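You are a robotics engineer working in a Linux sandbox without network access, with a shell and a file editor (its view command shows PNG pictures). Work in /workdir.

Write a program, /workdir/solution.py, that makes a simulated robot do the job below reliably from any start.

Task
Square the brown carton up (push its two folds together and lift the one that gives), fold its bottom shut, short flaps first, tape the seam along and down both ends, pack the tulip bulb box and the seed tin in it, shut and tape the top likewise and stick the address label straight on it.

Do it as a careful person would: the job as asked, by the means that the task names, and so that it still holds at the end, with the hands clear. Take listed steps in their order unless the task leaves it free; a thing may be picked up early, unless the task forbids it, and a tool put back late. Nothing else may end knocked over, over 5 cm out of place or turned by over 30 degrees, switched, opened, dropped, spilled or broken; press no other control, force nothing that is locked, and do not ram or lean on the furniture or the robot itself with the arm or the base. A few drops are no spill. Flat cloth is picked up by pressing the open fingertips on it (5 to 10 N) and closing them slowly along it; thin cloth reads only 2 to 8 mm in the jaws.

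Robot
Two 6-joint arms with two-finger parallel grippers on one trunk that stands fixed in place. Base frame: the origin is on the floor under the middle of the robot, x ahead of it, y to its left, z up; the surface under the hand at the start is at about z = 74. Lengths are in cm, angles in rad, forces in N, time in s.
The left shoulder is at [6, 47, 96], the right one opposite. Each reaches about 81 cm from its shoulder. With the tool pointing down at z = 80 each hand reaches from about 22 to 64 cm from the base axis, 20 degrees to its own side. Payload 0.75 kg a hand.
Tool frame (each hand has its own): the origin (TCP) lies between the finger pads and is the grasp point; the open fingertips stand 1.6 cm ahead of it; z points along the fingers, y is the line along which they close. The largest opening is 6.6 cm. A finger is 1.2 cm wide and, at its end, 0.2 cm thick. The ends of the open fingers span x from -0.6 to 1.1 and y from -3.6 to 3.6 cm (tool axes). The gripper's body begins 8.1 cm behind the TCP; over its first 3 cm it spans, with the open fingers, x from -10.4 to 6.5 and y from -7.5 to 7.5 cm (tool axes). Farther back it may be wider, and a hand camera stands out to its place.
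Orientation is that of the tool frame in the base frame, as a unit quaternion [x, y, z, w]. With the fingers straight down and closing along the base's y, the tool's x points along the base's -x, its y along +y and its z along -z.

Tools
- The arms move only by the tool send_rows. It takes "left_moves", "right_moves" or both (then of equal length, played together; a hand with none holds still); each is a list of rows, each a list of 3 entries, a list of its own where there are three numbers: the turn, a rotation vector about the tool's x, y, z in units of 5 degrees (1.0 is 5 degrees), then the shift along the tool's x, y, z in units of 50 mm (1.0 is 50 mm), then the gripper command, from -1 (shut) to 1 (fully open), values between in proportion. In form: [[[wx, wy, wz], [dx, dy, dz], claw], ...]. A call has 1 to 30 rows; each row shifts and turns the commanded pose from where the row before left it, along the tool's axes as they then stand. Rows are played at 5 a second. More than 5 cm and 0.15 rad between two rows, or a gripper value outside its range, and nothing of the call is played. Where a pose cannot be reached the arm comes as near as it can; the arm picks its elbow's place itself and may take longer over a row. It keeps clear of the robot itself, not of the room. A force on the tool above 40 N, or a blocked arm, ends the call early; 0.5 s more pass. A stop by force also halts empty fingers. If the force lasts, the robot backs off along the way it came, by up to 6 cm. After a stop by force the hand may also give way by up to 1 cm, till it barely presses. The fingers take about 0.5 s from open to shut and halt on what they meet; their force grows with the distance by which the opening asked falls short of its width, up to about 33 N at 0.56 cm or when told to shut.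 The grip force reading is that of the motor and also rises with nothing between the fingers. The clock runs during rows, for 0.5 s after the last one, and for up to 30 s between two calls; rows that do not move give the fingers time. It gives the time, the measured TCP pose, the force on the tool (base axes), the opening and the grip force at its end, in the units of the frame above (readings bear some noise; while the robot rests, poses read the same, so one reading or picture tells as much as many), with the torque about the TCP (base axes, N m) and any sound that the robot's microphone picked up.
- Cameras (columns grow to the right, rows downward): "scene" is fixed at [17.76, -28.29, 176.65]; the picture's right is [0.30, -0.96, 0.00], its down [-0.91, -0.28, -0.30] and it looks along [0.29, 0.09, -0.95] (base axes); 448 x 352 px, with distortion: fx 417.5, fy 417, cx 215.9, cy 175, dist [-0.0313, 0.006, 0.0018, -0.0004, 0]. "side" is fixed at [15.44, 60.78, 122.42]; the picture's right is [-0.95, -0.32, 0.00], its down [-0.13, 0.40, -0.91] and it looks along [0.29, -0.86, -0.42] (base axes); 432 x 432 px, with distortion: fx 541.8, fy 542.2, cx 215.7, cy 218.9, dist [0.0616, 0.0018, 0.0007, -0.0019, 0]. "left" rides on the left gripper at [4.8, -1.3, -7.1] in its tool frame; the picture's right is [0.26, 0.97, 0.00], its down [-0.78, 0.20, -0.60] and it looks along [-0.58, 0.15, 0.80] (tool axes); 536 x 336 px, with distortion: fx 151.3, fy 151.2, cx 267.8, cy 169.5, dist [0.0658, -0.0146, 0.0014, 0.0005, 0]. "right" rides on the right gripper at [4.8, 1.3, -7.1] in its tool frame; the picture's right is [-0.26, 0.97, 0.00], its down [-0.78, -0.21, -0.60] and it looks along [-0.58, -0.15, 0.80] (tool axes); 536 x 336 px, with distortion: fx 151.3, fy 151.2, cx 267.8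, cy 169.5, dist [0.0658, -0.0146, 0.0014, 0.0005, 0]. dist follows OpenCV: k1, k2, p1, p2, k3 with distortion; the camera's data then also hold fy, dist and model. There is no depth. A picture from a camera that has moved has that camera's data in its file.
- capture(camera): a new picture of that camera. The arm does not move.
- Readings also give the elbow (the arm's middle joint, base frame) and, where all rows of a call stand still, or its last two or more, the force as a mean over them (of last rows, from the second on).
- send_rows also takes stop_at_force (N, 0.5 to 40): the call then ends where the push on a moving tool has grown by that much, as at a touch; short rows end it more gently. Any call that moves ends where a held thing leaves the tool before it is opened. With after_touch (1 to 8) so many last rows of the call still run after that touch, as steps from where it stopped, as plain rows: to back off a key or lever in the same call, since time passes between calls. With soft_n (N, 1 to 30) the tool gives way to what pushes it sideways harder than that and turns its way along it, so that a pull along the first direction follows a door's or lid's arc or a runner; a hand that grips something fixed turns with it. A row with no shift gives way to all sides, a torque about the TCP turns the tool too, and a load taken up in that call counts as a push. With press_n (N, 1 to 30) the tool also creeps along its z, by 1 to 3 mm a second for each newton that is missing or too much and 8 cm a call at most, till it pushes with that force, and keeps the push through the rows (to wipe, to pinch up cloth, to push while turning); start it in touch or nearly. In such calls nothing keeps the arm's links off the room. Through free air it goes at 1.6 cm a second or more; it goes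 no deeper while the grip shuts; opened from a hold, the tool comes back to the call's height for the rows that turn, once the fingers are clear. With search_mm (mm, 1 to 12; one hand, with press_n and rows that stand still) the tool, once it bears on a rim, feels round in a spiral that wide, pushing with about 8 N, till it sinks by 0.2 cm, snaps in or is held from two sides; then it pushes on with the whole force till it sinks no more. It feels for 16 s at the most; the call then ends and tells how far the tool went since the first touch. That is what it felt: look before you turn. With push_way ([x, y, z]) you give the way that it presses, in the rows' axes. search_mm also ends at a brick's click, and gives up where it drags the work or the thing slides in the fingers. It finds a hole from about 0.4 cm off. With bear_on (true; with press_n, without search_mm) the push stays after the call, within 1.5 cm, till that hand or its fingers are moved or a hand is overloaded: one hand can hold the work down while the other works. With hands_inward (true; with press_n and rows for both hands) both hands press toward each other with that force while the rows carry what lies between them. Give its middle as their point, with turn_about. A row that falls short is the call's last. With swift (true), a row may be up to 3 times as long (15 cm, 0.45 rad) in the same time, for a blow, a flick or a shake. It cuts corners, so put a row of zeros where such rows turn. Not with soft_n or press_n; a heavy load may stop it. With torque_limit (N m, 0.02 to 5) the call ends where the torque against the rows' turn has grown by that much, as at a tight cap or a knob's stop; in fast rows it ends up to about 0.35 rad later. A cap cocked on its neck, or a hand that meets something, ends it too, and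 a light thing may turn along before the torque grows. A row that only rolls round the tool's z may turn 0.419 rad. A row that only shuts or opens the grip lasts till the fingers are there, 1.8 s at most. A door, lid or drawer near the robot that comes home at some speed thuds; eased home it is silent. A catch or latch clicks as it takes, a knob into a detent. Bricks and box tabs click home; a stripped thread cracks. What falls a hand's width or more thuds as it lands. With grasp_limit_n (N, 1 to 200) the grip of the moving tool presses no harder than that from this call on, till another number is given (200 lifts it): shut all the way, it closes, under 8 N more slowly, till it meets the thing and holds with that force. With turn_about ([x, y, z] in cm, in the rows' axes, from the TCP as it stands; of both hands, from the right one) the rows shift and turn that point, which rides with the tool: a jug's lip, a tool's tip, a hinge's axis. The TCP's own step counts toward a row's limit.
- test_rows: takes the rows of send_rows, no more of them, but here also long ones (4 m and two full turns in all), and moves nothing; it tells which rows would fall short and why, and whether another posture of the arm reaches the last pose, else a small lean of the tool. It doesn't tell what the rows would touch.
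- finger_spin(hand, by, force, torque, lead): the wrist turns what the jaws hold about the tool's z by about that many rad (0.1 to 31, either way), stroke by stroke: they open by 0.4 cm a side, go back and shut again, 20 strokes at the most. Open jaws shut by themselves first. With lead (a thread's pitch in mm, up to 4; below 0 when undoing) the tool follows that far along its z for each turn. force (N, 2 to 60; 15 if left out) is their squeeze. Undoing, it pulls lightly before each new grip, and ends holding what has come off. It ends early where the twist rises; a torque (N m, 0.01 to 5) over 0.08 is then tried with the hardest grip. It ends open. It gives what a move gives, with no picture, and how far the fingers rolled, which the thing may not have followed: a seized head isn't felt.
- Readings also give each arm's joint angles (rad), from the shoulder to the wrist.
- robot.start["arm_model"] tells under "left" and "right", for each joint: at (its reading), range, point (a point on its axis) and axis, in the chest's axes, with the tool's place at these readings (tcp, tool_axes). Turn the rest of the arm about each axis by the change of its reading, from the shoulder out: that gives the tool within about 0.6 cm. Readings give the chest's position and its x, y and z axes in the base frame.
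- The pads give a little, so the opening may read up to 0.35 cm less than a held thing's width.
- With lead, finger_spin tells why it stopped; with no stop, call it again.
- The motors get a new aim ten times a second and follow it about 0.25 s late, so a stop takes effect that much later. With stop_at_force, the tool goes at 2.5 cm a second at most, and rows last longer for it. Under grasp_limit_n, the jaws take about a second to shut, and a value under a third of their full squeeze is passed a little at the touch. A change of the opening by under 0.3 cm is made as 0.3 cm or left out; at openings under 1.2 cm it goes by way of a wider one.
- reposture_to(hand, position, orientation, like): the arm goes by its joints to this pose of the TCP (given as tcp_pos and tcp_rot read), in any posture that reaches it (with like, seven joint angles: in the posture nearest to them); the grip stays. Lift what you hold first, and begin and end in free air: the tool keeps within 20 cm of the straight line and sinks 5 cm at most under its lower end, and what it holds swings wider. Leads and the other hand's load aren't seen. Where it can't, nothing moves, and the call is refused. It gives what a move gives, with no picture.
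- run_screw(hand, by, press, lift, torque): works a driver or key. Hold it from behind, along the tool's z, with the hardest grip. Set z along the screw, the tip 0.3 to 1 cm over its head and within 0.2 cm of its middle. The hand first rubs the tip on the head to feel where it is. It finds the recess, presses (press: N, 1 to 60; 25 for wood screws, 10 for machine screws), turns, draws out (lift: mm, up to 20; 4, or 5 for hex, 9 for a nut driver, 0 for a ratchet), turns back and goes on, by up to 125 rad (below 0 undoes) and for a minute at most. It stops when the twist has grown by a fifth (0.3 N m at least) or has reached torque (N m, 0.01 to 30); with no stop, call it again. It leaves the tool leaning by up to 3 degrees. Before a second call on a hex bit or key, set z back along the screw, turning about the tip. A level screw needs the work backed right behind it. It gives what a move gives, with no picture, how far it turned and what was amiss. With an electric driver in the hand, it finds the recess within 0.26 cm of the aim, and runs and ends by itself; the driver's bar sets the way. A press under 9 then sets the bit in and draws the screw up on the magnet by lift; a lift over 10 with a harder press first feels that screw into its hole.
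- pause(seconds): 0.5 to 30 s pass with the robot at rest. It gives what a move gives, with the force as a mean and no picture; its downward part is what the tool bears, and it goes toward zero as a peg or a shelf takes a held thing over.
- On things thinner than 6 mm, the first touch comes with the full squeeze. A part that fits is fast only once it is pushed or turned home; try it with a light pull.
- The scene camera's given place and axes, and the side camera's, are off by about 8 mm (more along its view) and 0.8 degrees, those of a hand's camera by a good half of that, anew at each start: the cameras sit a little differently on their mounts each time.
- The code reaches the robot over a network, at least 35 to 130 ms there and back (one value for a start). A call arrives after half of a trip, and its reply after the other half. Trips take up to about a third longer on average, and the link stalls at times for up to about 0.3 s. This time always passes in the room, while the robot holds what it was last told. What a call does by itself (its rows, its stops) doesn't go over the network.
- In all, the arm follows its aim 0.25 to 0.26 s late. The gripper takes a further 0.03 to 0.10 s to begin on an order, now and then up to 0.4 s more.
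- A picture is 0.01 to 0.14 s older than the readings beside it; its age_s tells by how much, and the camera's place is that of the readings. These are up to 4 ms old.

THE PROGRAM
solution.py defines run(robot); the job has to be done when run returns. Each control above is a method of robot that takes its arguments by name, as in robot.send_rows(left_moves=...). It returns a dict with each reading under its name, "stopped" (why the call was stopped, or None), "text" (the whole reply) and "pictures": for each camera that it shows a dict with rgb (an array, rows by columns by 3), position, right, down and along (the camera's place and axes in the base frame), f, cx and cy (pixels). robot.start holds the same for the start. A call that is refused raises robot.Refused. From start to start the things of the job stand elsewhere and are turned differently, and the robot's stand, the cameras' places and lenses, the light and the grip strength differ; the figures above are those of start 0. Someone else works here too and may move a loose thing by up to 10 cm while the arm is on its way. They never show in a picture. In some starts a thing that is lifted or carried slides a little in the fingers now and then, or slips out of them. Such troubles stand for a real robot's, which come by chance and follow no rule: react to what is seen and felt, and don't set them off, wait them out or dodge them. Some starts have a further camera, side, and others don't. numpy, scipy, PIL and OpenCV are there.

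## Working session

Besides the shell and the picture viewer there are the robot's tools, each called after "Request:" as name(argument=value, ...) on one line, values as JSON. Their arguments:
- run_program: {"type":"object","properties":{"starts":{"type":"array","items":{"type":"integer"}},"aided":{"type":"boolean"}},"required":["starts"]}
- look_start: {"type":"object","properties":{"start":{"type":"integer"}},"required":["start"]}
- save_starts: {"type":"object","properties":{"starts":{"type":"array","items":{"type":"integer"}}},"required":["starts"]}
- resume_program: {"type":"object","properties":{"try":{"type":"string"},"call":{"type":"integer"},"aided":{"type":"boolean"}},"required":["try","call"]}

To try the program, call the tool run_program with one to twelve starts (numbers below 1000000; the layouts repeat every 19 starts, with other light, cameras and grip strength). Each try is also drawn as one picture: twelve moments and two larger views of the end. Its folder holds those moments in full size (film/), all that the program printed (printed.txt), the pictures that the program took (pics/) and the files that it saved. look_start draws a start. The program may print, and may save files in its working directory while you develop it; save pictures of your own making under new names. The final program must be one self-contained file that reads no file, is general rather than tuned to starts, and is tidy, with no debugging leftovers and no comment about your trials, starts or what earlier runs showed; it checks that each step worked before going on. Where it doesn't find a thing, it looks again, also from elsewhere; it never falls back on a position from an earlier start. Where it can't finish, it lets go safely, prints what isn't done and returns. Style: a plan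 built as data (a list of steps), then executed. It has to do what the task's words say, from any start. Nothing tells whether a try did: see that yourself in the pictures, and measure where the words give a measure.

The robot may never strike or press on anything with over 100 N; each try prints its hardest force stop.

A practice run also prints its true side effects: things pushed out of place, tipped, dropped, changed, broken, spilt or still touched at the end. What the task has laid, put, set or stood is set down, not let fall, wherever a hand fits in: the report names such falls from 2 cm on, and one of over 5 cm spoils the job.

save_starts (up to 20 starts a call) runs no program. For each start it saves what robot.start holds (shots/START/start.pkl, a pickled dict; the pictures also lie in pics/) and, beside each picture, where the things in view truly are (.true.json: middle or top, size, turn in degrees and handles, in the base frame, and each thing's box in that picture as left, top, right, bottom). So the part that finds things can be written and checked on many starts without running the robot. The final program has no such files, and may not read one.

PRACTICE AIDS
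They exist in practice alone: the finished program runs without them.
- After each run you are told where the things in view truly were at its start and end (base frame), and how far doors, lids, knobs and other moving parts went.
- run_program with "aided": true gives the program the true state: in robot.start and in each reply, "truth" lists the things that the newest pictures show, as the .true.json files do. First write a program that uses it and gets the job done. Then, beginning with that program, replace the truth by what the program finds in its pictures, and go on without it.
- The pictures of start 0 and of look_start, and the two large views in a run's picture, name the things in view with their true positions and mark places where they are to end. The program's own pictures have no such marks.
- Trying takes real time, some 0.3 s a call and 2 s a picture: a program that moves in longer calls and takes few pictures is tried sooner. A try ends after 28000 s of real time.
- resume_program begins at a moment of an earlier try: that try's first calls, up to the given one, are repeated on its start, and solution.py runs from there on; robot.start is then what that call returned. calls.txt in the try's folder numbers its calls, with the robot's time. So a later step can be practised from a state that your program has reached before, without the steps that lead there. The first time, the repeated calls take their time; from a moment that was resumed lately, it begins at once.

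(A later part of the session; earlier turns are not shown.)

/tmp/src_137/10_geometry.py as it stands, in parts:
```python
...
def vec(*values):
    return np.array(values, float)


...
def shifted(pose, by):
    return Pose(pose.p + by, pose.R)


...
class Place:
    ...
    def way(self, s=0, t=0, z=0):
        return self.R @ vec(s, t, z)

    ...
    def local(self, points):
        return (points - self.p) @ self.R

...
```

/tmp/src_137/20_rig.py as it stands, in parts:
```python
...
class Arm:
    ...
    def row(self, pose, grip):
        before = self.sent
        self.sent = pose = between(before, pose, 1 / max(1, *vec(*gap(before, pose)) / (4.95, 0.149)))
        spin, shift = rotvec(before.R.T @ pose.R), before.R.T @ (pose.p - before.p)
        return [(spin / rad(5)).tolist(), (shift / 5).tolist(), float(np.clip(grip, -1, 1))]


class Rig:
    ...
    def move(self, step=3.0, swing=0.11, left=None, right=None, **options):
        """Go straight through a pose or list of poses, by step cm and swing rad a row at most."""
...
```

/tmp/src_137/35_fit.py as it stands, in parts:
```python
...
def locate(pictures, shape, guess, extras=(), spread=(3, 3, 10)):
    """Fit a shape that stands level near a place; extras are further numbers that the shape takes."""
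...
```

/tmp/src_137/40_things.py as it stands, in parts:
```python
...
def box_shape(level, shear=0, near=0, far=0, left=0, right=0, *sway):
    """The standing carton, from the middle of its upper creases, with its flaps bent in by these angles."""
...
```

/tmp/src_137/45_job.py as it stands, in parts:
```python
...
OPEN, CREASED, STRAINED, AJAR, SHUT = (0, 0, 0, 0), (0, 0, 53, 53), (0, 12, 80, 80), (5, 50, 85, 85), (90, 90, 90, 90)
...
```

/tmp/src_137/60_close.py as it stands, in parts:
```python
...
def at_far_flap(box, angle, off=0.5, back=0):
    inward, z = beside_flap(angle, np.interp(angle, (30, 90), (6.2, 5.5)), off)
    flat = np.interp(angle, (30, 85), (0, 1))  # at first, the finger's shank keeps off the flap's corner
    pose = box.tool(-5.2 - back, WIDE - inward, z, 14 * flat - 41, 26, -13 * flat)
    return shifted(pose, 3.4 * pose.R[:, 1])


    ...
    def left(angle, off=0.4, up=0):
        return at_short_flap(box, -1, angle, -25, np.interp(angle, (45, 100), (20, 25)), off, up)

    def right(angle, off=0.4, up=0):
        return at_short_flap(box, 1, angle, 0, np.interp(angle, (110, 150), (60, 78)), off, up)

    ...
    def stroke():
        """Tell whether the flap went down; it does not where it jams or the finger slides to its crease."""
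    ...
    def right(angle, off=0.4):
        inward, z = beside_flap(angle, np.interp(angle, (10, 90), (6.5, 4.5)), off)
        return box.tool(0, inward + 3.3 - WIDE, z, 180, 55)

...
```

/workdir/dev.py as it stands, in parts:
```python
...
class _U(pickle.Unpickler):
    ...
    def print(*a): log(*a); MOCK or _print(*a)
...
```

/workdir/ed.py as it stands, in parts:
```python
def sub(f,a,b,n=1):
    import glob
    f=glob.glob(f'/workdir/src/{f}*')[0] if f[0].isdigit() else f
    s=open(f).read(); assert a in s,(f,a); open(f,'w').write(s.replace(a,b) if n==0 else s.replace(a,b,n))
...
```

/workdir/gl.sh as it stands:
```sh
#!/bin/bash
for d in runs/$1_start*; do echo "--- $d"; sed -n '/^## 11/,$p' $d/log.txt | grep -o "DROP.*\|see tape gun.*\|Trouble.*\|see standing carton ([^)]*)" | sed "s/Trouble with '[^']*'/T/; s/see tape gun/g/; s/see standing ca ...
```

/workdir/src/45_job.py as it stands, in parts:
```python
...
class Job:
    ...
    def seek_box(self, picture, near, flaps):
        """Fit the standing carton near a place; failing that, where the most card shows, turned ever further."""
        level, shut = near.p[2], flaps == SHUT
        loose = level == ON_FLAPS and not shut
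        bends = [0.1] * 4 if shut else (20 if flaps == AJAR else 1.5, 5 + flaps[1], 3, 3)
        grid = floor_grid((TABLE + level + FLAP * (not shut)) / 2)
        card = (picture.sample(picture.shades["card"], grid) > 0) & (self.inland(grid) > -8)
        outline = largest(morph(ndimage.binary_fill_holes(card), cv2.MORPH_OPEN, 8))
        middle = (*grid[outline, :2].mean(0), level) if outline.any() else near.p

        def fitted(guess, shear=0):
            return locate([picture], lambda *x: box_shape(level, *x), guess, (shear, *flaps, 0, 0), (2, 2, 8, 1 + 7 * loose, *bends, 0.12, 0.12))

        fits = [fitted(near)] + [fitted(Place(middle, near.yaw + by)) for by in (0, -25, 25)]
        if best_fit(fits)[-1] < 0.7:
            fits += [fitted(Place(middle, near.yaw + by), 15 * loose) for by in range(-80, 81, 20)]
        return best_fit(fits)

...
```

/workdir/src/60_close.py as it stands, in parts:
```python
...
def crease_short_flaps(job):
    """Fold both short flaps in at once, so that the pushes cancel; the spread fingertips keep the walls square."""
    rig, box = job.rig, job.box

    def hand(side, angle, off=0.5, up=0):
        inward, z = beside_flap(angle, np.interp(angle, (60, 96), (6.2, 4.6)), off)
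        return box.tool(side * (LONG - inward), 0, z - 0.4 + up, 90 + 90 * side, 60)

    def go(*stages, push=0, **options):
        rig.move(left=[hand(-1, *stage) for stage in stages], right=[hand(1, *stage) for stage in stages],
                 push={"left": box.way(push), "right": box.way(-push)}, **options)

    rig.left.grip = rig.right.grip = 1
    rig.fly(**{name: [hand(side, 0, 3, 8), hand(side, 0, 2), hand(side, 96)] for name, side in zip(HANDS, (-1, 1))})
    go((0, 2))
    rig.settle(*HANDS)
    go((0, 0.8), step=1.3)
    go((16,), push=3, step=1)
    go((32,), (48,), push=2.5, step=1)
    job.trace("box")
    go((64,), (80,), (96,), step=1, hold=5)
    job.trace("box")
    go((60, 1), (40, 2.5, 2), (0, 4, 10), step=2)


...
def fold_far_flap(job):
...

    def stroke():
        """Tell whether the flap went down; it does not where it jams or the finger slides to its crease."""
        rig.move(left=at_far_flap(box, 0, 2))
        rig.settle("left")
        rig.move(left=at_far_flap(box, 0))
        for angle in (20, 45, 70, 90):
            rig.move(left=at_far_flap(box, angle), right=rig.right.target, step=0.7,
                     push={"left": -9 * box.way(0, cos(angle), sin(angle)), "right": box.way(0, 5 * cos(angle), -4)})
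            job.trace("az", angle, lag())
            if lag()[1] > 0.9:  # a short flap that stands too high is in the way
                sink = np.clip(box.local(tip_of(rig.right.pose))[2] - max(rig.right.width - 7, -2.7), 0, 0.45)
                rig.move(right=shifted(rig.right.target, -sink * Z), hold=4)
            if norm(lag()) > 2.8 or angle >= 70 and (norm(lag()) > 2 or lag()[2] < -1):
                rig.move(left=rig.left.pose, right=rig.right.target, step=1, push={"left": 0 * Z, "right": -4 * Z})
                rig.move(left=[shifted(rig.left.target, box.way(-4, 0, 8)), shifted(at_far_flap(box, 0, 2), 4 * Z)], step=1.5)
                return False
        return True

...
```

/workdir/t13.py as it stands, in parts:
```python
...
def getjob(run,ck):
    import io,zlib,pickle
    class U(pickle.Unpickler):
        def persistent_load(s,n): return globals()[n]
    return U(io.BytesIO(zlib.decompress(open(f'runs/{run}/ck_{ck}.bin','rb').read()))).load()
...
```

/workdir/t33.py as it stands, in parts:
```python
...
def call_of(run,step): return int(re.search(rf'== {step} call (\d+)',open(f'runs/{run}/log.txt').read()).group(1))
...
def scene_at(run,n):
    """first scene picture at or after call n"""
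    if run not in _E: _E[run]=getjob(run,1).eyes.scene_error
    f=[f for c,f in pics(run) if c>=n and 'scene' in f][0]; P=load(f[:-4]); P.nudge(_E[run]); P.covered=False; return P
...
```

View /workdir/runs/137_start174/film.png

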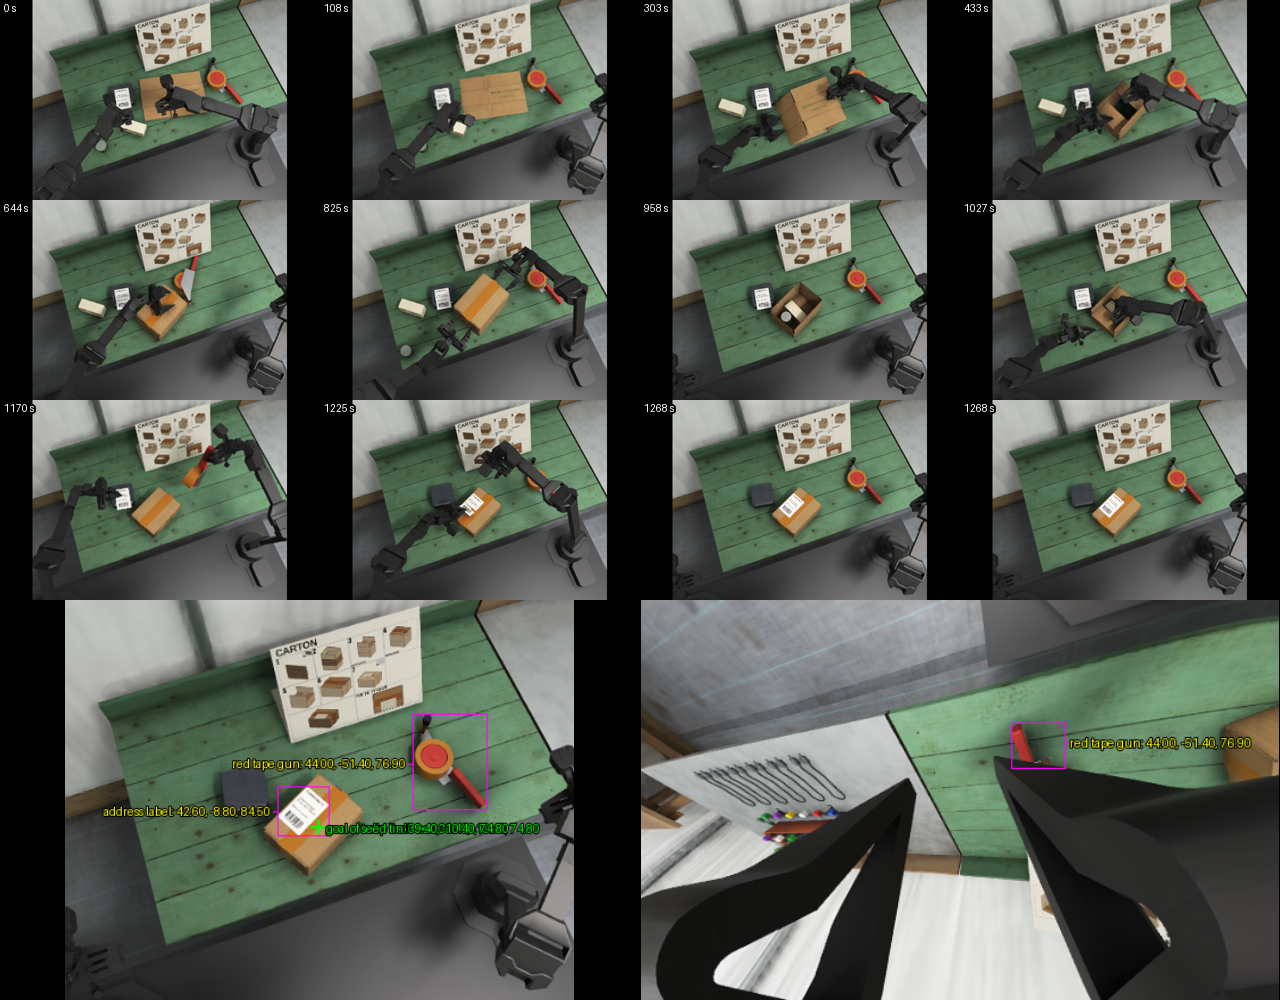

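```bash
cd /workdir && cat > t76.py <<'E'
from t33 import *
import sys
R={}
for d in sorted(sum([glob.glob(f'runs/{r}_*') for r in ('128','129','136','137')],[])):
    run=d[5:]
    for st in (9,19):
        try: j=getjob(run,st); P=scene_at(run,call_of(run,st))
        except Exception as e: continue
        w=vec(*j.rig.robot.__dict__['all']['brown carton']['centre']); level=j.box.p[2]; row=[]
        for b in ((1.5,5,3,3,.12,.12),(0.5,1,3,3,.12,.12),(0.3,0.3,3,3,.12,.12),(0.5,1,3,3,.3,.3),(0.1,0.1,3,3,.12,.12)):
            p,x,m=locate([P],lambda *x:box_shape(level,*x),j.box,(0,*CREASED,0,0),(2,2,8,1+7*(st==9),*b))
            t=p.local(w)[1]; row.append(t-np.sign(t)*7.68)
            if len(row)==1: x0=x
        row.append(row[0]+0.066*(x0[2]-x0[1]))
        R.setdefault(st,[]).append(row)
for st in R: a=np.array(R[st]); print(st,len(a),a.mean(0).round(2),a.std(0).round(2),a.min(0).round(2),a.max(0).round(2))
E
python3 t76.py; grep -n "def box_shape" -A22 src/40_things.py
```

```text
9 38 [-0.26 -0.22 -0.21 -0.17 -0.21 -0.25] [0.32 0.28 0.27 0.29 0.26 0.24] [-1.15 -0.99 -0.91 -0.92 -0.9  -0.92] [0.4  0.39 0.42 0.43 0.42 0.19]
19 20 [-0.2  -0.21 -0.21 -0.21 -0.21 -0.22] [0.24 0.24 0.23 0.24 0.23 0.24] [-0.96 -0.95 -0.94 -0.95 -0.94 -0.94] [0.13 0.07 0.05 0.07 0.05 0.05]
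36:def box_shape(level, shear=0, near=0, far=0, left=0, right=0, *sway):
37-    """The standing carton, from the middle of its upper creases, with its flaps bent in by these angles."""
38-    def walls(z):
39-        return cuboid(both_ways(LONG + CARD / 2), both_ways(WIDE + CARD / 2), z)
40-
41-    def flap(out, half, reach, z, angle):
42-        crease = np.outer(both_ways(half), np.cross(Z, out)) + (reach + CARD / 2) * out + z * Z
43-        return np.vstack([crease, crease + FLAP * (cos(angle) * Z - sin(angle) * out)])
44-
45-    parts = [walls((-2 * HIGH, 0))]
46-    if level == ON_FLAPS:
47-        parts.append(np.vstack([walls(-2 * HIGH), walls(TABLE - level) + (*sway, 0)]))
48-    if near < 80:
49-        parts += [flap(-Y, LONG - 0.2, WIDE, 0, near), flap(Y, LONG - 0.2, WIDE, 0, far)]
50-    if left < 30:
51-        parts += [flap(-X, WIDE - 0.3, LONG, -0.4, left), flap(X, WIDE - 0.3, LONG, -0.4, right)]
52-    parts = [("card", part) for part in parts] + [("lit card", walls(CARD / 2))] * int(near >= 80)
53-    return [(shade, part + np.outer(part[:, 1] * sin(shear), X)) for shade, part in parts]
54-
55-
56-def item_shape(item):
57-    if item.oblong:
58-        return [("pale", cuboid(both_ways(item.length / 2), both_ways(item.width / 2), (0, item.height)))]
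```

```bash
cd /workdir && cat > /tmp/p.py <<'E'
from ed import *
sub('60','''    rig, box = job.rig, job.box

    def lag():''','''    rig, box, wedge = job.rig, job.box, job.rig.right.target

    def lag():''')
sub('60','''    def stroke():
        """Tell whether the flap went down; it does not where it jams or the finger slides to its crease."""
        rig.move(left=at_far_flap(box, 0, 2))''','''    def stroke():
        """Tell whether the flap went down; where it jams, the right hand's camera makes more room for it."""
        rig.move(left=at_far_flap(box, 0, 2))''')
sub('60','''rig.move(left=rig.left.pose, right=rig.right.target, step=1, push={"left": 0 * Z, "right": -4 * Z})''','''rig.move(left=rig.left.pose, right=shifted(wedge, box.way(0, -0.6, 0.3)), step=1, push={"left": 0 * Z, "right": -4 * Z})''')
sub('45','(20 if flaps == AJAR else 1.5, 5 + flaps[1], 3, 3)','(20 if flaps == AJAR else 0.7, 1 + 1.2 * flaps[1], 3, 3)')
E
PYTHONPATH=. python3 /tmp/p.py; cat src/55_square.py | sed -n 1,75p; for s in 174 185 192; do W=150 ./lg.sh 137_start$s 4 4 | grep -v "^ [lr] tip\|^##" | awk '$0!=p{print}{p=$0}'; grep -h places runs/137_start$s/log.txt | cut -c1-120; done
```

```text
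# ---------------------------------------------------------------- squaring the carton and standing it up
# The lying carton's frame has its origin on the table at the left fold, and s toward the right fold.

def on_flat(flat, z):
    return flat.tool(FLAT / 2, 0, z, 180, 90, 90)


def at_left_fold(flat, s, z, pitch=55):
    return flat.tool(s, 0, z, 0, pitch, -90)


def at_right_fold(flat, s, z):
    return flat.tool(FLAT + s + 0.1, 0, z, 180, 74, 90)


def behind_left_fold(flat, s, z=0, angle=0):
    """The open left hand as a stop: on the table while the wall is a wedge, flatter once the wall is steep."""
    steep = np.interp(angle, (55, 85), (0, 1))
    return flat.tool(s, 0, z + 0.6 + 1.1 * steep, 0, 38 - 7 * steep)


def span_at(angle):
    """The right jaws open along with the fold, or it wedges between the fingertips."""
    return np.interp(angle, (55, 100, 125), (4.9, 6.2, 6.6))


def astride_fold(flat, angle, sink=0.6):
    """The open right hand, with one finger on the top wall and the other outside the raised right fold."""
    depth = np.interp(angle, (40, 65), (2.2, 1.5))
    pitch = deg(np.arccos(depth / span_at(angle)))
    back = span_at(angle) / 2 * sin(pitch) + depth / np.tan(rad(max(angle, pitch)))
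    s, z = 2 * (LONG + WIDE * cos(angle)) + 0.15, CARD + 2 * WIDE * sin(angle)
    return flat.tool(s - back, 0, z - sink - depth / 2, 180, pitch, 90)


def slide_carton(job, goal):
    """Press on the flat carton and take it along, circling a little where it has to turn much."""
    rig, start = job.rig, job.flat
    ends = [place.moved(FLAT / 2) for place in (start, goal)]
    laps = int(max(0, abs(wrap(goal.yaw - start.yaw)) / 2 - norm(ends[1].p - ends[0].p)) / 7 + 0.8)
    path = []
    for share in np.linspace(0, 1, 8 * laps + 2):
        middle, round_about = ends[0].toward(ends[1], share), 1.2 * (heading(360 * laps * share) - X)
        twist = 0.6 * wrap(middle.yaw - start.yaw)  # the fingertips slip round by some of their turn
        path.append(on_flat(Place(middle.p + round_about, middle.yaw + twist).moved(-FLAT / 2), 0.7))
    rig.right.grip = 1
    rig.fly(right=[on_flat(start, 12), *path])
    rig.move(right=on_flat(start, 2.5))
    rig.settle("right")
    rig.move(right=path[0], step=0.6)
    rig.press(right=np.clip(rig.right.force[2] - 26, -9, 0) * Z)
    rig.move(right=path, step=0.7, swing=0.04, hold=2)
    for _ in range(2):
        lag = (path[-1].p - rig.right.pose.p) * (1, 1, 0)
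        rig.move(right=shifted(rig.right.target, lag), step=0.7, hold=1)
    rig.move(right=path[-1])
    rig.press(right=0 * Z)
    rig.move(right=shifted(path[-1], 11 * Z))
    rig.park()
    job.flat = goal


def crack_carton(job, force, height):
    """Push the two folds together, the right fingertip at the height of its crease, and lift that fold as it gives."""
    rig, flat = job.rig, job.flat

    def rising(angle, off=0):
        return flat.tool(2 * (LONG + WIDE * cos(angle)) + 0.2 + off, 0, 2 * WIDE * sin(angle) - 0.6,
                         180, np.interp(angle, (15, 50), (74, 87)), 90)

    def squeeze(push):
        push = norm(rig.right.capped(flat.way(-push)))
        return {"left": rig.left.capped(flat.way(0.8 * push, 0, -5 - 0.22 * push)), "right": flat.way(-push)}
 see lying carton (51.2,-4.9,-101) [1.8] m=0.99 #99 | front err [0.6 0.5] 0.3
 see lying carton (40.6,-2.1,-94) [1.6] m=0.99 #117 | front err [0.5 0.4] 0.1
Trouble with 'slide the flat carton to where there is room': the flat carton did not come along
 see lying carton (40.6,-2.1,-94) [1.7] m=0.99 #121 | front err [0.5 0.4] 0.1
 see lying carton (38.0,-2.1,-88) [1.6] m=0.99 #139 | front err [0.4 0.4] 0.3
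== 5 call 139 t 220
   places {'gun': '(36.7,-54.7,16)', 'flat': '(38.0,-2.0,-89)', 'bottom': '(37.2,-11.7,-62)', 'packing': '(37.3,-3.0,-66
 see lying carton (33.1,-17.3,-61) [1.8] m=0.97 #98 | front err [0.9 0.5] 0.4
 see lying carton (24.7,-11.4,-52) [2.3] m=0.92 #116 | front err [0.8 0.5] 0.1
Trouble with 'slide the flat carton to where there is room': the flat carton did not come along
 see lying carton (24.7,-11.4,-52) [2.3] m=0.93 #121 | front err [0.8 0.5] 0.0
 see lying carton (30.1,-8.6,-71) [2.2] m=0.94 #140 | front err [0.9 0.5] 0.6
Trouble with 'slide the flat carton to where there is room': the flat carton did not come along
 see lying carton (30.1,-8.6,-71) [2.2] m=0.95 #145 | front err [0.9 0.5] 0.6
 see lying carton (33.4,-7.8,-77) [2.3] m=0.97 #163 | front err [0.9 0.6] 0.8
== 5 call 163 t 250
   places {'gun': '(36.4,-72.1,34)', 'flat': '(34.0,-8.0,-79)', 'bottom': '(37.2,-11.7,-62)', 'packing': '(34.6,-4.6,-73
 see lying carton (37.0,-9.7,-80) [1.4] m=0.99 #81 | front err [ 0.4 -0. ] -0.8
 see lying carton (33.7,-7.9,-97) [1.3] m=0.98 #97 | c=[ 31.2 -26. 74.6] yaw=-97 ez=0.00 a=[ 0.99 -0.12 0. ] front err [0.4 0. ] 0.0
Trouble with 'slide the flat carton to where there is room': the flat carton did not come along
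 see lying carton (33.7,-7.9,-97) [1.3] m=0.97 #102 | c=[ 31.2 -26. 74.6] yaw=-97 ez=0.00 a=[ 0.99 -0.12 0. ] front err [0.4 0.1] 0.1
 see lying carton (31.8,-7.9,-91) [1.8] m=0.98 #120 | c=[ 31.2 -26.1 74.6] yaw=-91 ez=0.00 a=[ 1. -0.01 0. ] front err [0.4 0.1] 0.1
== 5 call 120 t 190
   places {'gun': '(30.9,-54.1,-3)', 'flat': '(32.0,-8.0,-92)', 'bottom': '(34.1,-13.3,-69)', 'packing': '(31.9,-6.0,-80
```

```bash
cd /workdir && cat runs/1[0-3]*_start*/printed.txt | grep "Trouble.*held thing left" | sed "s/Trouble with //; s/: stopped.*//" | sort | uniq -c; echo; cat runs/1{22,27,36,37}_start*/printed.txt | grep "Trouble" | sed "s/Trouble with //; s/in row [0-9]*//; s/limit at.*//; s/; the comm.*//" | sort | uniq -c; cat src/75_label.py
```

```text
      5 'pack the seed tin'
      2 'put the tape gun back again'
      9 'put the tape gun back'
      3 'stand the seed tin out of the way'
      4 'stand the tulip bulb box out of the way'
      6 'take the tape gun again'
     15 'take the tape gun'
      3 'tape the bottom'
      2 letting go

     11 'fold the bottom's far long flap': the far flap did not fold
      1 'fold the top's far long flap': stopped  (right hand): the force on the tool passed its 
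      3 'fold the top's far long flap': the left hand fell short
      1 'pack the seed tin': stopped  (left hand): the held thing left the tool
      3 'pack the seed tin': the seed tin has been moved
      2 'pack the tulip bulb box': the tulip bulb box has been moved
      4 'push the folds together and lift one': the fold did not give
      1 'put the tape gun back again': stopped  (right hand): the held thing left the tool
      8 'put the tape gun back': dropped
      4 'put the tape gun back': stopped  (right hand): the held thing left the tool
      3 'put the tape gun back': the right hand cannot work at [ 69. -34.  94.]
      2 'put the tape gun back': the tape gun stands on edge
     16 'slide the flat carton to where there is room': the flat carton did not come along
      2 'stand the seed tin out of the way': the seed tin has been moved
      3 'stand the tulip bulb box out of the way': the tulip bulb box has been moved
      7 'take the tape gun again': dropped
      1 'take the tape gun again': stopped  (right hand): the held thing left the tool
     20 'take the tape gun': dropped
      5 'take the tape gun': stopped  (right hand): the held thing left the tool
      2 'tape the bottom': stopped  (right hand): the held thing left the tool
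      1 'tape the top': the right hand cannot reach [ 38. -24. 114.]
      1 letting go: stopped  (left hand): the force on the tool passed its 
     10 letting go: stopped  (right hand): the force on the tool passed its 


# ---------------------------------------------------------------- the label

PINCHED = 1.8 - LABEL[0] / 2  # where the label is held, from its middle
LABEL_SIDE = 3.4  # how far beyond the seam its middle goes


def at_label(label, az, back=0, z=0, pitch=12):
    """The fingers come at the label's end from az, and pitch about that edge so as not to twist it."""
    return tip(label.at(PINCHED, 0, z) - back * heading(label.yaw + az), turn(label.way(0, 1), pitch) @ aim(label.yaw + az, 0, 90))


def to_label(label, az, pitch):
    """The way of the left hand onto the label's free end, and up with it."""
    back = 0.6 + 2.6 / cos(az) - 1.65 * sin(pitch)
    return [at_label(label, az, back, 14, pitch), at_label(label, az, back, 0, pitch),
            *[at_label(label.moved(s), az, 0, z, pitch) for s, z in ((0, 0), (-1.5, 1.5), (-3.2, 4), (-4.6, 9), (-5.5, 15))]]


def to_carton(box, az):
    """The way down onto the carton with the label, and on to the steepest pitch that is needed there."""
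    return [at_label(box.moved(t=LABEL_SIDE), az, 0, *stage) for stage in ((12, 15), (8, 15), (0.8, 31), (1.2, 38))]


def take_label(job, az, pitch):
    """Pinch the end that overhangs the feeder, peel the label off and bring it over the carton."""
    rig, path, onward = job.rig, to_label(job.label, az, pitch), to_carton(job.box, az)
    job.label_skew, rig.left.grip = az, 0
    rig.fly(left=path + onward)
    rig.move(left=path[1])
    rig.settle("left")
    rig.move(left=path[2], step=1)
    rig.settle("left")
    rig.jaws(rows=5, limit=200, left=-1)
    rig.move(left=path[3:], step=1)
    rig.move(left=onward[:2])
    rig.settle("left")
    job.trace("label")


def lay_label(job, goal):
    """Lower the label onto the carton, anew where it is seen to lie askew; give the place that was aimed at."""
    rig, az, place = job.rig, job.label_skew, goal
    for last in (False, False, True):
        rig.move(left=[at_label(place, az, 0, *stage) for stage in ((3, 22), (0.7, 31))], step=0.8, hold=1)
        job.trace("label")
        seen, _, match = locate([job.eyes.look()], label_shape, goal.moved(z=0.4))
        job.report("label", seen, (), match, None)
        if last or match < 0.5 or abs(seen.yaw - goal.yaw) < 4.5 and abs(goal.local(seen.p)[1]) < 1:
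            return place
        rig.move(left=at_label(place, az, 0, 7, 15), step=1.2)
        place = goal.moved(*seen.local(place.p)[:2], 0, place.yaw - seen.yaw)
        rig.move(left=at_label(place, az, 0, 7, 15))
        rig.settle("left")


def stick_label(job):
    """Lay the label on the far half of the top. The right fingers dab it down, and hold the carton while the left ones peel off."""
    rig, goal = job.rig, job.box.moved(t=LABEL_SIDE)

    def left(back, z, pitch):
        return at_label(place.moved(-back), job.label_skew, 0, z, pitch)

    def right(s, z):
        return goal.tool(s, 0, z, 180, 76 if s > 6 else 65)

    def dab(s, force=12):
        rig.move(right=[shifted(rig.right.target, 1.2 * Z), right(s, 1.5)], push={"right": 0 * Z})
        rig.move(right=right(s, 0.4), step=0.6)
        rig.press(right=-force * Z)

    rig.right.grip = grip_for(4.2)
    rig.fly(right=[right(14, 14), right(8, 0), right(-5, 0)])
    place = lay_label(job, goal)
    rig.move(right=right(4.7, 3))
    rig.settle("right")
    for s in (4.7, 2.2, -0.3):
        dab(s)
    dab(8, 16)
    job.trace("label")
    anchor = rig.right.pose.p
    peel = best_way(rig.left, ([left(0.3, 1.2, pitch), left(4, 1.2, pitch), left(9, 3, 35), left(14, 14, 30)] for pitch in (56, 50, 44, 38)), True)
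    for _ in range(3):
        rig.move(left=peel[0], grip={"left": grip_for(1.5)}, swing=0.07, hold=1)
        job.trace("label")
        rig.move(left=peel[1], step=0.5)
        job.trace("label")
        job.trace("az", norm(rig.right.pose.p - anchor), deg(np.arcsin(peel[0].R[2, 2])))
        if norm(rig.right.pose.p - anchor) < 1:
            break
    rig.move(left=peel[2:], step=2)
    for s in (-2.6, -4.9):
        dab(s)
    rig.move(right=[right(-4.9, 3), right(5, 14)], push={"right": 0 * Z})
    rig.park()
    job.trace("label")
```

```bash
cd /workdir && for f in $(grep -l "\(seed tin\|bulb box\)[^:]*': stopped.*held thing left" runs/*/printed.txt); do d=$(dirname $f); echo "$(basename $d): $(grep -o "\(seed tin\|bulb box\)[^:]*': stopped in row [0-9]*\|GAVE UP.*" $f | sed "s/': stopped in row//; s/ out of the way/ away/" | tr '\n' ';')"; done; sed -n 1,8p src/40_things.py; sed -n 16,24p src/40_things.py
```

```text
081_start0: seed tin away 5;GAVE UP at 6;
101_start6: seed tin away 5;GAVE UP at 10;
111_start50: bulb box away 5;GAVE UP at 8;
112_start48: seed tin away 5;
112_start54: bulb box away 9;
113_start54: bulb box away 5;
115_start36: seed tin 7;GAVE UP at 17;
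115_start63: bulb box away 5;
116_start78: seed tin 5;GAVE UP at 21;
118_start84: seed tin 5;seed tin 6;
126_start110: seed tin away 5;GAVE UP at 13;
137_start183: seed tin 5;


# ---------------------------------------------------------------- the things' measures and shapes

CARD, FLAP = 0.35, 7.5
LONG, WIDE, HIGH = 10.68, 7.68, 5.15  # from the carton's middle to its walls' and long flaps' creases
FLAT = 2 * (LONG + WIDE)  # from fold to fold of the flat carton
ON_FLAPS, ON_BOTTOM = TABLE + 2 * HIGH + FLAP - 0.05, TABLE + 2 * HIGH + 0.1  # heights of the upper creases
PINCH = 0.6  # how far ahead of the TCP a handle pivots
LABEL, LABEL_LEVEL = (11.4, 7.6), TABLE + 7.5

# An item's stowage: how far right of the carton's middle it goes, and the turn, tilt and lean of the hand there.
Item = namedtuple("Item", "name length width height oblong weight stowage")
TULIPS = Item("tulip bulb box", 13.0, 5.2, 7.0, True, 1.5, (-0.3, 90, 5, 0))
TIN = Item("seed tin", 5.5, 5.5, 7.5, False, 1.0, (-5.7, 141, 1, 16))
```

```bash
cd /workdir && cat src/85_steps.py | sed -n 1,200p
```

```text
# ---------------------------------------------------------------- the steps and their checks

def calibrate(job):
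    job.rig.park()
    views = job.eyes.survey("left") + job.eyes.survey("right")
    expect(len(views) > 5, "the hand cameras did not make out the table")
    misfit = job.eyes.calibrate(views)
    job.trace("misfit", misfit)
    for hand in HANDS:
        expect(sum(view[0] == hand and m < 60 for view, m in zip(views, misfit)) > 3, f"the {hand} views disagree")


def take_stock(job):
    job.find_label()
    job.find_table()
    job.find_gun()
    job.find_lying_carton()
    for item in (TULIPS, TIN):
        job.find_item(item)
    job.places = {"gun": job.gun, "flat": lying_place(job),
                  "bottom": standing_place(job, ON_FLAPS, standing_needs(ON_FLAPS), 67.5, 12),
                  "packing": standing_place(job, ON_BOTTOM, standing_needs(ON_BOTTOM)[:1], 59, 24),
                  "top": standing_place(job, ON_BOTTOM, standing_needs(ON_BOTTOM), 66.5, 12)}
    job.trace("places")


def clear_way(job, item):
    room = working_room(job)
    if item_strain(job, item, job.find_item(item), room) > 0.1:
        move_item(job, item, waiting_place(job, item, room))
        expect(item_strain(job, item, job.find_item(item), room) < 1, f"the {item.name} is still in the way")


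def place_carton(job):
    def off():
        return max(norm(job.flat.at(s) - goal.at(s)) for s in (0, FLAT))

    def good():
        return off() < 1.5 or off() < 4 and lying_strain(job, job.flat) < lying_strain(job, goal) + 1 + 2 * job.attempt

    goal = job.places["flat"]
    job.find_lying_carton()
    if not good():
        slide_carton(job, goal)
        job.find_lying_carton()
        expect(good(), "the flat carton did not come along")


def open_carton(job):
    job.find_lying_carton()
    if job.angle < 12:
        place_carton(job)
        crack_carton(job, 24 + 3 * min(job.attempt, 3), (0.32, 0.38, 0.26, 0.45)[job.attempt % 4])
        job.find_lying_carton()
    expect(job.angle >= 12, "the fold did not give")


def square_carton(job):
    job.find_lying_carton()
    overbend_carton(job, best_shift(job, job.flat, lying_needs()[-1], pinch_needs(85))[1])
    job.find_lying_carton()
    expect(72 < job.angle < 105, "the carton is not square")


def raise_carton(job):
    job.find_lying_carton()
    goal, top = job.places["bottom"], top_wall(job.flat, job.angle)

    def dislike(way):
        leeway = job.rig.right.posture(to_near_flap(top, *way) + standing_up(top, goal, *way))[0]
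        return needs[way].strain(job, job.flat) + way[0] / 10 + abs(way[1]) / 50 + shortfall(20 * (leeway - 0.1))

    needs = pinch_needs(job.angle)
    way = sorted(needs, key=dislike)[job.attempt]
    job.trace("pinch", way, dislike(way))
    stand_carton(job, goal, *way)
    job.find_box(job.box, OPEN)


def bring_carton(job, stage, within=2):
    """Shift the carton till it stands at its place for a stage, or nearly."""
    goal = job.places[stage]
    for attempt in range(5):
        job.find_box(job.box, job.flaps)
        (along, aside, _), turned = job.box.local(goal.p), abs(goal.yaw - job.box.yaw)
        if max(np.hypot(along, aside), turned / 3, abs(job.shear) / 2 * (job.flaps == OPEN)) < within + max(attempt - 2, 0):
            return
        expect(attempt < 4, "the carton did not come along")
        cramped = job.clearance(hand_points(squeezing((job.box, 0, 2))["left"]), job.box) < -0.3
        if job.flaps != SHUT and (stage == "bottom" or cramped):
            tow_carton(job, goal)
        elif job.flaps != SHUT and max(abs(along), turned / 3) < min(abs(aside), 3):
            tow_carton(job, job.box.moved(t=aside))
        else:
            shift_carton(job, goal)


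def fold_short_flaps(job, stage):
    job.flaps = OPEN
    bring_carton(job, stage, 3)
    yaw = job.box.yaw
    crease_short_flaps(job)
    job.rig.park()
    job.find_box(job.box, CREASED)
    expect(abs(job.box.yaw - yaw) < 20, "the carton gave way")


def fold_first_long_flap(job, stage):
    bring_carton(job, stage, 3.5)
    if job.flaps == AJAR:
        catch_far_flap(job)
    else:
        pin_short_flaps(job)
        job.trace("box")
        fold_far_flap(job)
    job.trace("box")


def fold_second_long_flap(job):
    holding, job.holding, job.flaps = job.holding, None, AJAR
    if holding != across_seam:
        fold_near_flap(job, 0 if holding else 6)
        job.trace("box")
        hand_over_flaps(job)
        job.rig.park("right")
    job.find_box(job.box, SHUT, lookouts=())
    job.holding = across_seam


def fetch_gun(job):
    job.find_box(job.box, SHUT, lookouts=())
    job.find_gun()
    free_gun(job)
    take_gun(job)


def tape_seam(job):
    rig, strip = job.rig, Strip(job)
    strip.start()
    strip.run_along()
    strip.finish()
    rig.move(left=[shifted(rig.left.target, by) for by in (3 * Z, job.box.way(-10, 8, 14))], push={"left": 0 * Z})
    job.holding = None
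    rig.park("left")


def put_gun_back(job):
    if not job.held:
        job.find_box(job.box, SHUT)
        job.find_gun()
        free_gun(job)
    if not job.held and not job.gun_at_home:
        job.rig.left.grip = 1
        job.rig.fly(left=shifted(across_seam(job.box), 3 * Z))
        take_gun(job)
        job.rig.park("left")
    if job.held:
        return_gun(job)
        job.find_gun()
    expect(job.gun_at_home, "the tape gun is out of place")
    job.find_box(job.box, SHUT)


def turn_carton(job):
    bring_carton(job, "bottom", 3.5 - 2.5 * job.attempt)
    turn_over(job)
    job.find_box(job.box, OPEN)


def pack_item(job, item):
    def contents():
        return job.cover("card", job.box.moved(z=-3), LONG - 0.5, WIDE - 0.5)[1]

    def inside():
        job.find_box(job.box, OPEN)
        return (contents() > job.filled + item.length * item.width / 2.2
                or box_block(job.box).distance(job.find_item(item).p, level=True) < 0)

    if not inside():
        room = job.box.world(sheet(both_ways(LONG), both_ways(WIDE), -5))
        if item_strain(job, item, job.items[item], room) > 3:
            move_item(job, item, waiting_place(job, item, room))
            job.find_item(item)
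        pack(job, item)
        expect(inside(), f"the {item.name} is not in the carton")
    job.filled = contents()


def clear_feeder(job):
    job.find_label()
    job.places["labelling"] = labelling_place(job)
    job.trace("az", job.box.local(job.places["labelling"].p), job.places["labelling"].yaw - job.box.yaw)
    bring_carton(job, "labelling", 1.8)


def fetch_label(job):
    job.find_label()
    grips = label_grips(job)
```

```bash
cd /workdir && cat final.py && wc -l src/*.py
```

```text
# final.py : build the final solution.py (no harness, no trace lines)
import glob,re,ast
s=''.join(open(f).read() for f in sorted(glob.glob('src/[0-8]*.py')))
s=''.join(l for l in s.splitlines(True) if not re.match(r'\s*(job|self|self\.job)\.(trace|report)\(',l))
ast.parse(s); assert 'trace' not in s and 'report' not in s
open('solution.py','w').write(s); print(len(s.splitlines()),'lines',len(s),'chars; longest',max(map(len,s.splitlines())))
   219 src/10_geometry.py
   263 src/20_rig.py
   252 src/30_camera.py
   102 src/35_fit.py
   117 src/40_things.py
   208 src/45_job.py
   223 src/55_square.py
   195 src/60_close.py
   260 src/65_tape.py
   192 src/70_pack.py
    97 src/75_label.py
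   209 src/80_plan.py
   305 src/85_steps.py
  2642 total
```

```bash
cd /workdir && sed -n 200,310p src/85_steps.py
```

```text
    grips = label_grips(job)
    grip = min(grips, key=lambda grip: label_strain(job, job.box, *grip))
    job.trace("az", grip[:2], label_strain(job, job.box, *grip), grip[3], job.rig.left.posture(to_label(job.label, *grip[:2]) + to_carton(job.box, grip[0]))[0])
    take_label(job, *grip[:2])
    ahead = Place(tip_of(job.rig.left.pose), job.box.yaw).moved(4, 0, -2)
    expect(job.cover("metal", ahead, 3, 4)[0] > 8, "the label is not in the fingers")


def label_carton(job):
    stick_label(job)
    job.find_box(job.box, SHUT)
    label, _ = job.find("label", lambda picture: locate([picture], label_shape, job.box.moved(t=LABEL_SIDE)), 0.5)
    expect(abs(label.yaw - job.box.yaw) < 10, "the label is not straight")


# back: how many steps to repeat before a new try; vital: whether the later steps depend on this one
Step = namedtuple("Step", "what action details tries back vital", defaults=((), 1, 0, True))

PLAN = [
    Step("calibrate the arms", calibrate, tries=2),
    Step("find the things", take_stock, tries=2),
    Step("stand the tulip bulb box out of the way", clear_way, (TULIPS,), 4),
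    Step("stand the seed tin out of the way", clear_way, (TIN,), 4),
    Step("slide the flat carton to where there is room", place_carton, tries=4),
    Step("push the folds together and lift one", open_carton, tries=8),
    Step("square the carton up", square_carton, tries=3),
    Step("stand the carton bottom up", raise_carton, tries=3),
    Step("fold the bottom's short flaps", fold_short_flaps, ("bottom",), 2),
    Step("fold the bottom's far long flap", fold_first_long_flap, ("bottom",), 4),
    Step("fold the bottom's near long flap", fold_second_long_flap, tries=3, back=1),
    Step("take the tape gun", fetch_gun, tries=6),
    Step("tape the bottom", tape_seam, tries=3, back=2),
    Step("put the tape gun back", put_gun_back, tries=6),
    Step("turn the carton over", turn_carton, tries=2),
    Step("pack the tulip bulb box", pack_item, (TULIPS,), 5),
    Step("pack the seed tin", pack_item, (TIN,), 5),
    Step("slide the carton to where both arms reach it", bring_carton, ("top",), 2),
    Step("fold the top's short flaps", fold_short_flaps, ("top",), 2),
    Step("fold the top's far long flap", fold_first_long_flap, ("top",), 4),
    Step("fold the top's near long flap", fold_second_long_flap, tries=3, back=1),
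    Step("take the tape gun again", fetch_gun, tries=6),
    Step("tape the top", tape_seam, tries=3, back=2),
    Step("put the tape gun back again", put_gun_back, tries=4, vital=False),
    Step("make room at the label feeder", clear_feeder, tries=2),
    Step("peel the label off the feeder", fetch_label, tries=3),
    Step("stick the label on", label_carton),
]


def back_off(rig, arm):
    """Take the load off the fingers, whether they squeeze or spread, and draw them back."""
    if arm.grip < grip_for(arm.width - 0.15):
        rig.jaws(**{arm.hand: 1})
    elif grip_for(arm.width) < arm.grip < 1:
        rig.jaws(**{arm.hand: grip_for(arm.width / 2)})
    back = shifted(arm.target, 2 * Z - 5 * arm.target.R[:, 2])
    if not arm.parked and arm.leeway(arm.goal, [arm.target, back]) > 0:
        rig.move(**{arm.hand: back}, step=1.5)


def let_go(job, hands):
    """Stop pushing, lay the gun down and take the hands clear; tell whether that worked."""
    rig = job.rig
    for _ in range(3):
        try:
            if job.held and 1.5 < rig.right.width < 4.5:
                return_gun(job)
            job.held = None
            rig.right.bear()
            rig.play({hand: [rig.arms[hand].q] * 3 for hand in hands}, push=dict.fromkeys(hands, 0 * Z))
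            for hand in hands:
                back_off(rig, rig.arms[hand])
            rig.park(*hands)
            return True
        except (Trouble, rig.robot.Refused) as trouble:
            print(f"Trouble with letting go: {trouble}")
    return False


def carry_out(job, plan, done=0):
    """Work through the plan; give the steps that are not done."""
    failures, skipped = [0] * len(plan), []
    while done < len(plan):
        step, job.attempt = plan[done], failures[done]
        job.trace("step", done)
        try:
            step.action(job, *step.details)
            done += 1
        except (Trouble, ValueError, job.rig.robot.Refused) as trouble:
            print(f"Trouble with '{step.what}': {trouble}")
            failures[done] += 1
            spent = failures[done] == step.tries
            if not let_go(job, HANDS[bool(job.holding):]) or spent and step.vital:
                let_go(job, HANDS)
                break
            skipped += [step] * spent
            done += 1 if spent else -step.back
    return skipped + plan[done:]


def run(robot):
    undone = carry_out(Job(robot), PLAN)
    if undone:
        print("Not done:", "; ".join(step.what for step in undone))
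    else:
        print("The carton is packed, taped and labelled.")
```

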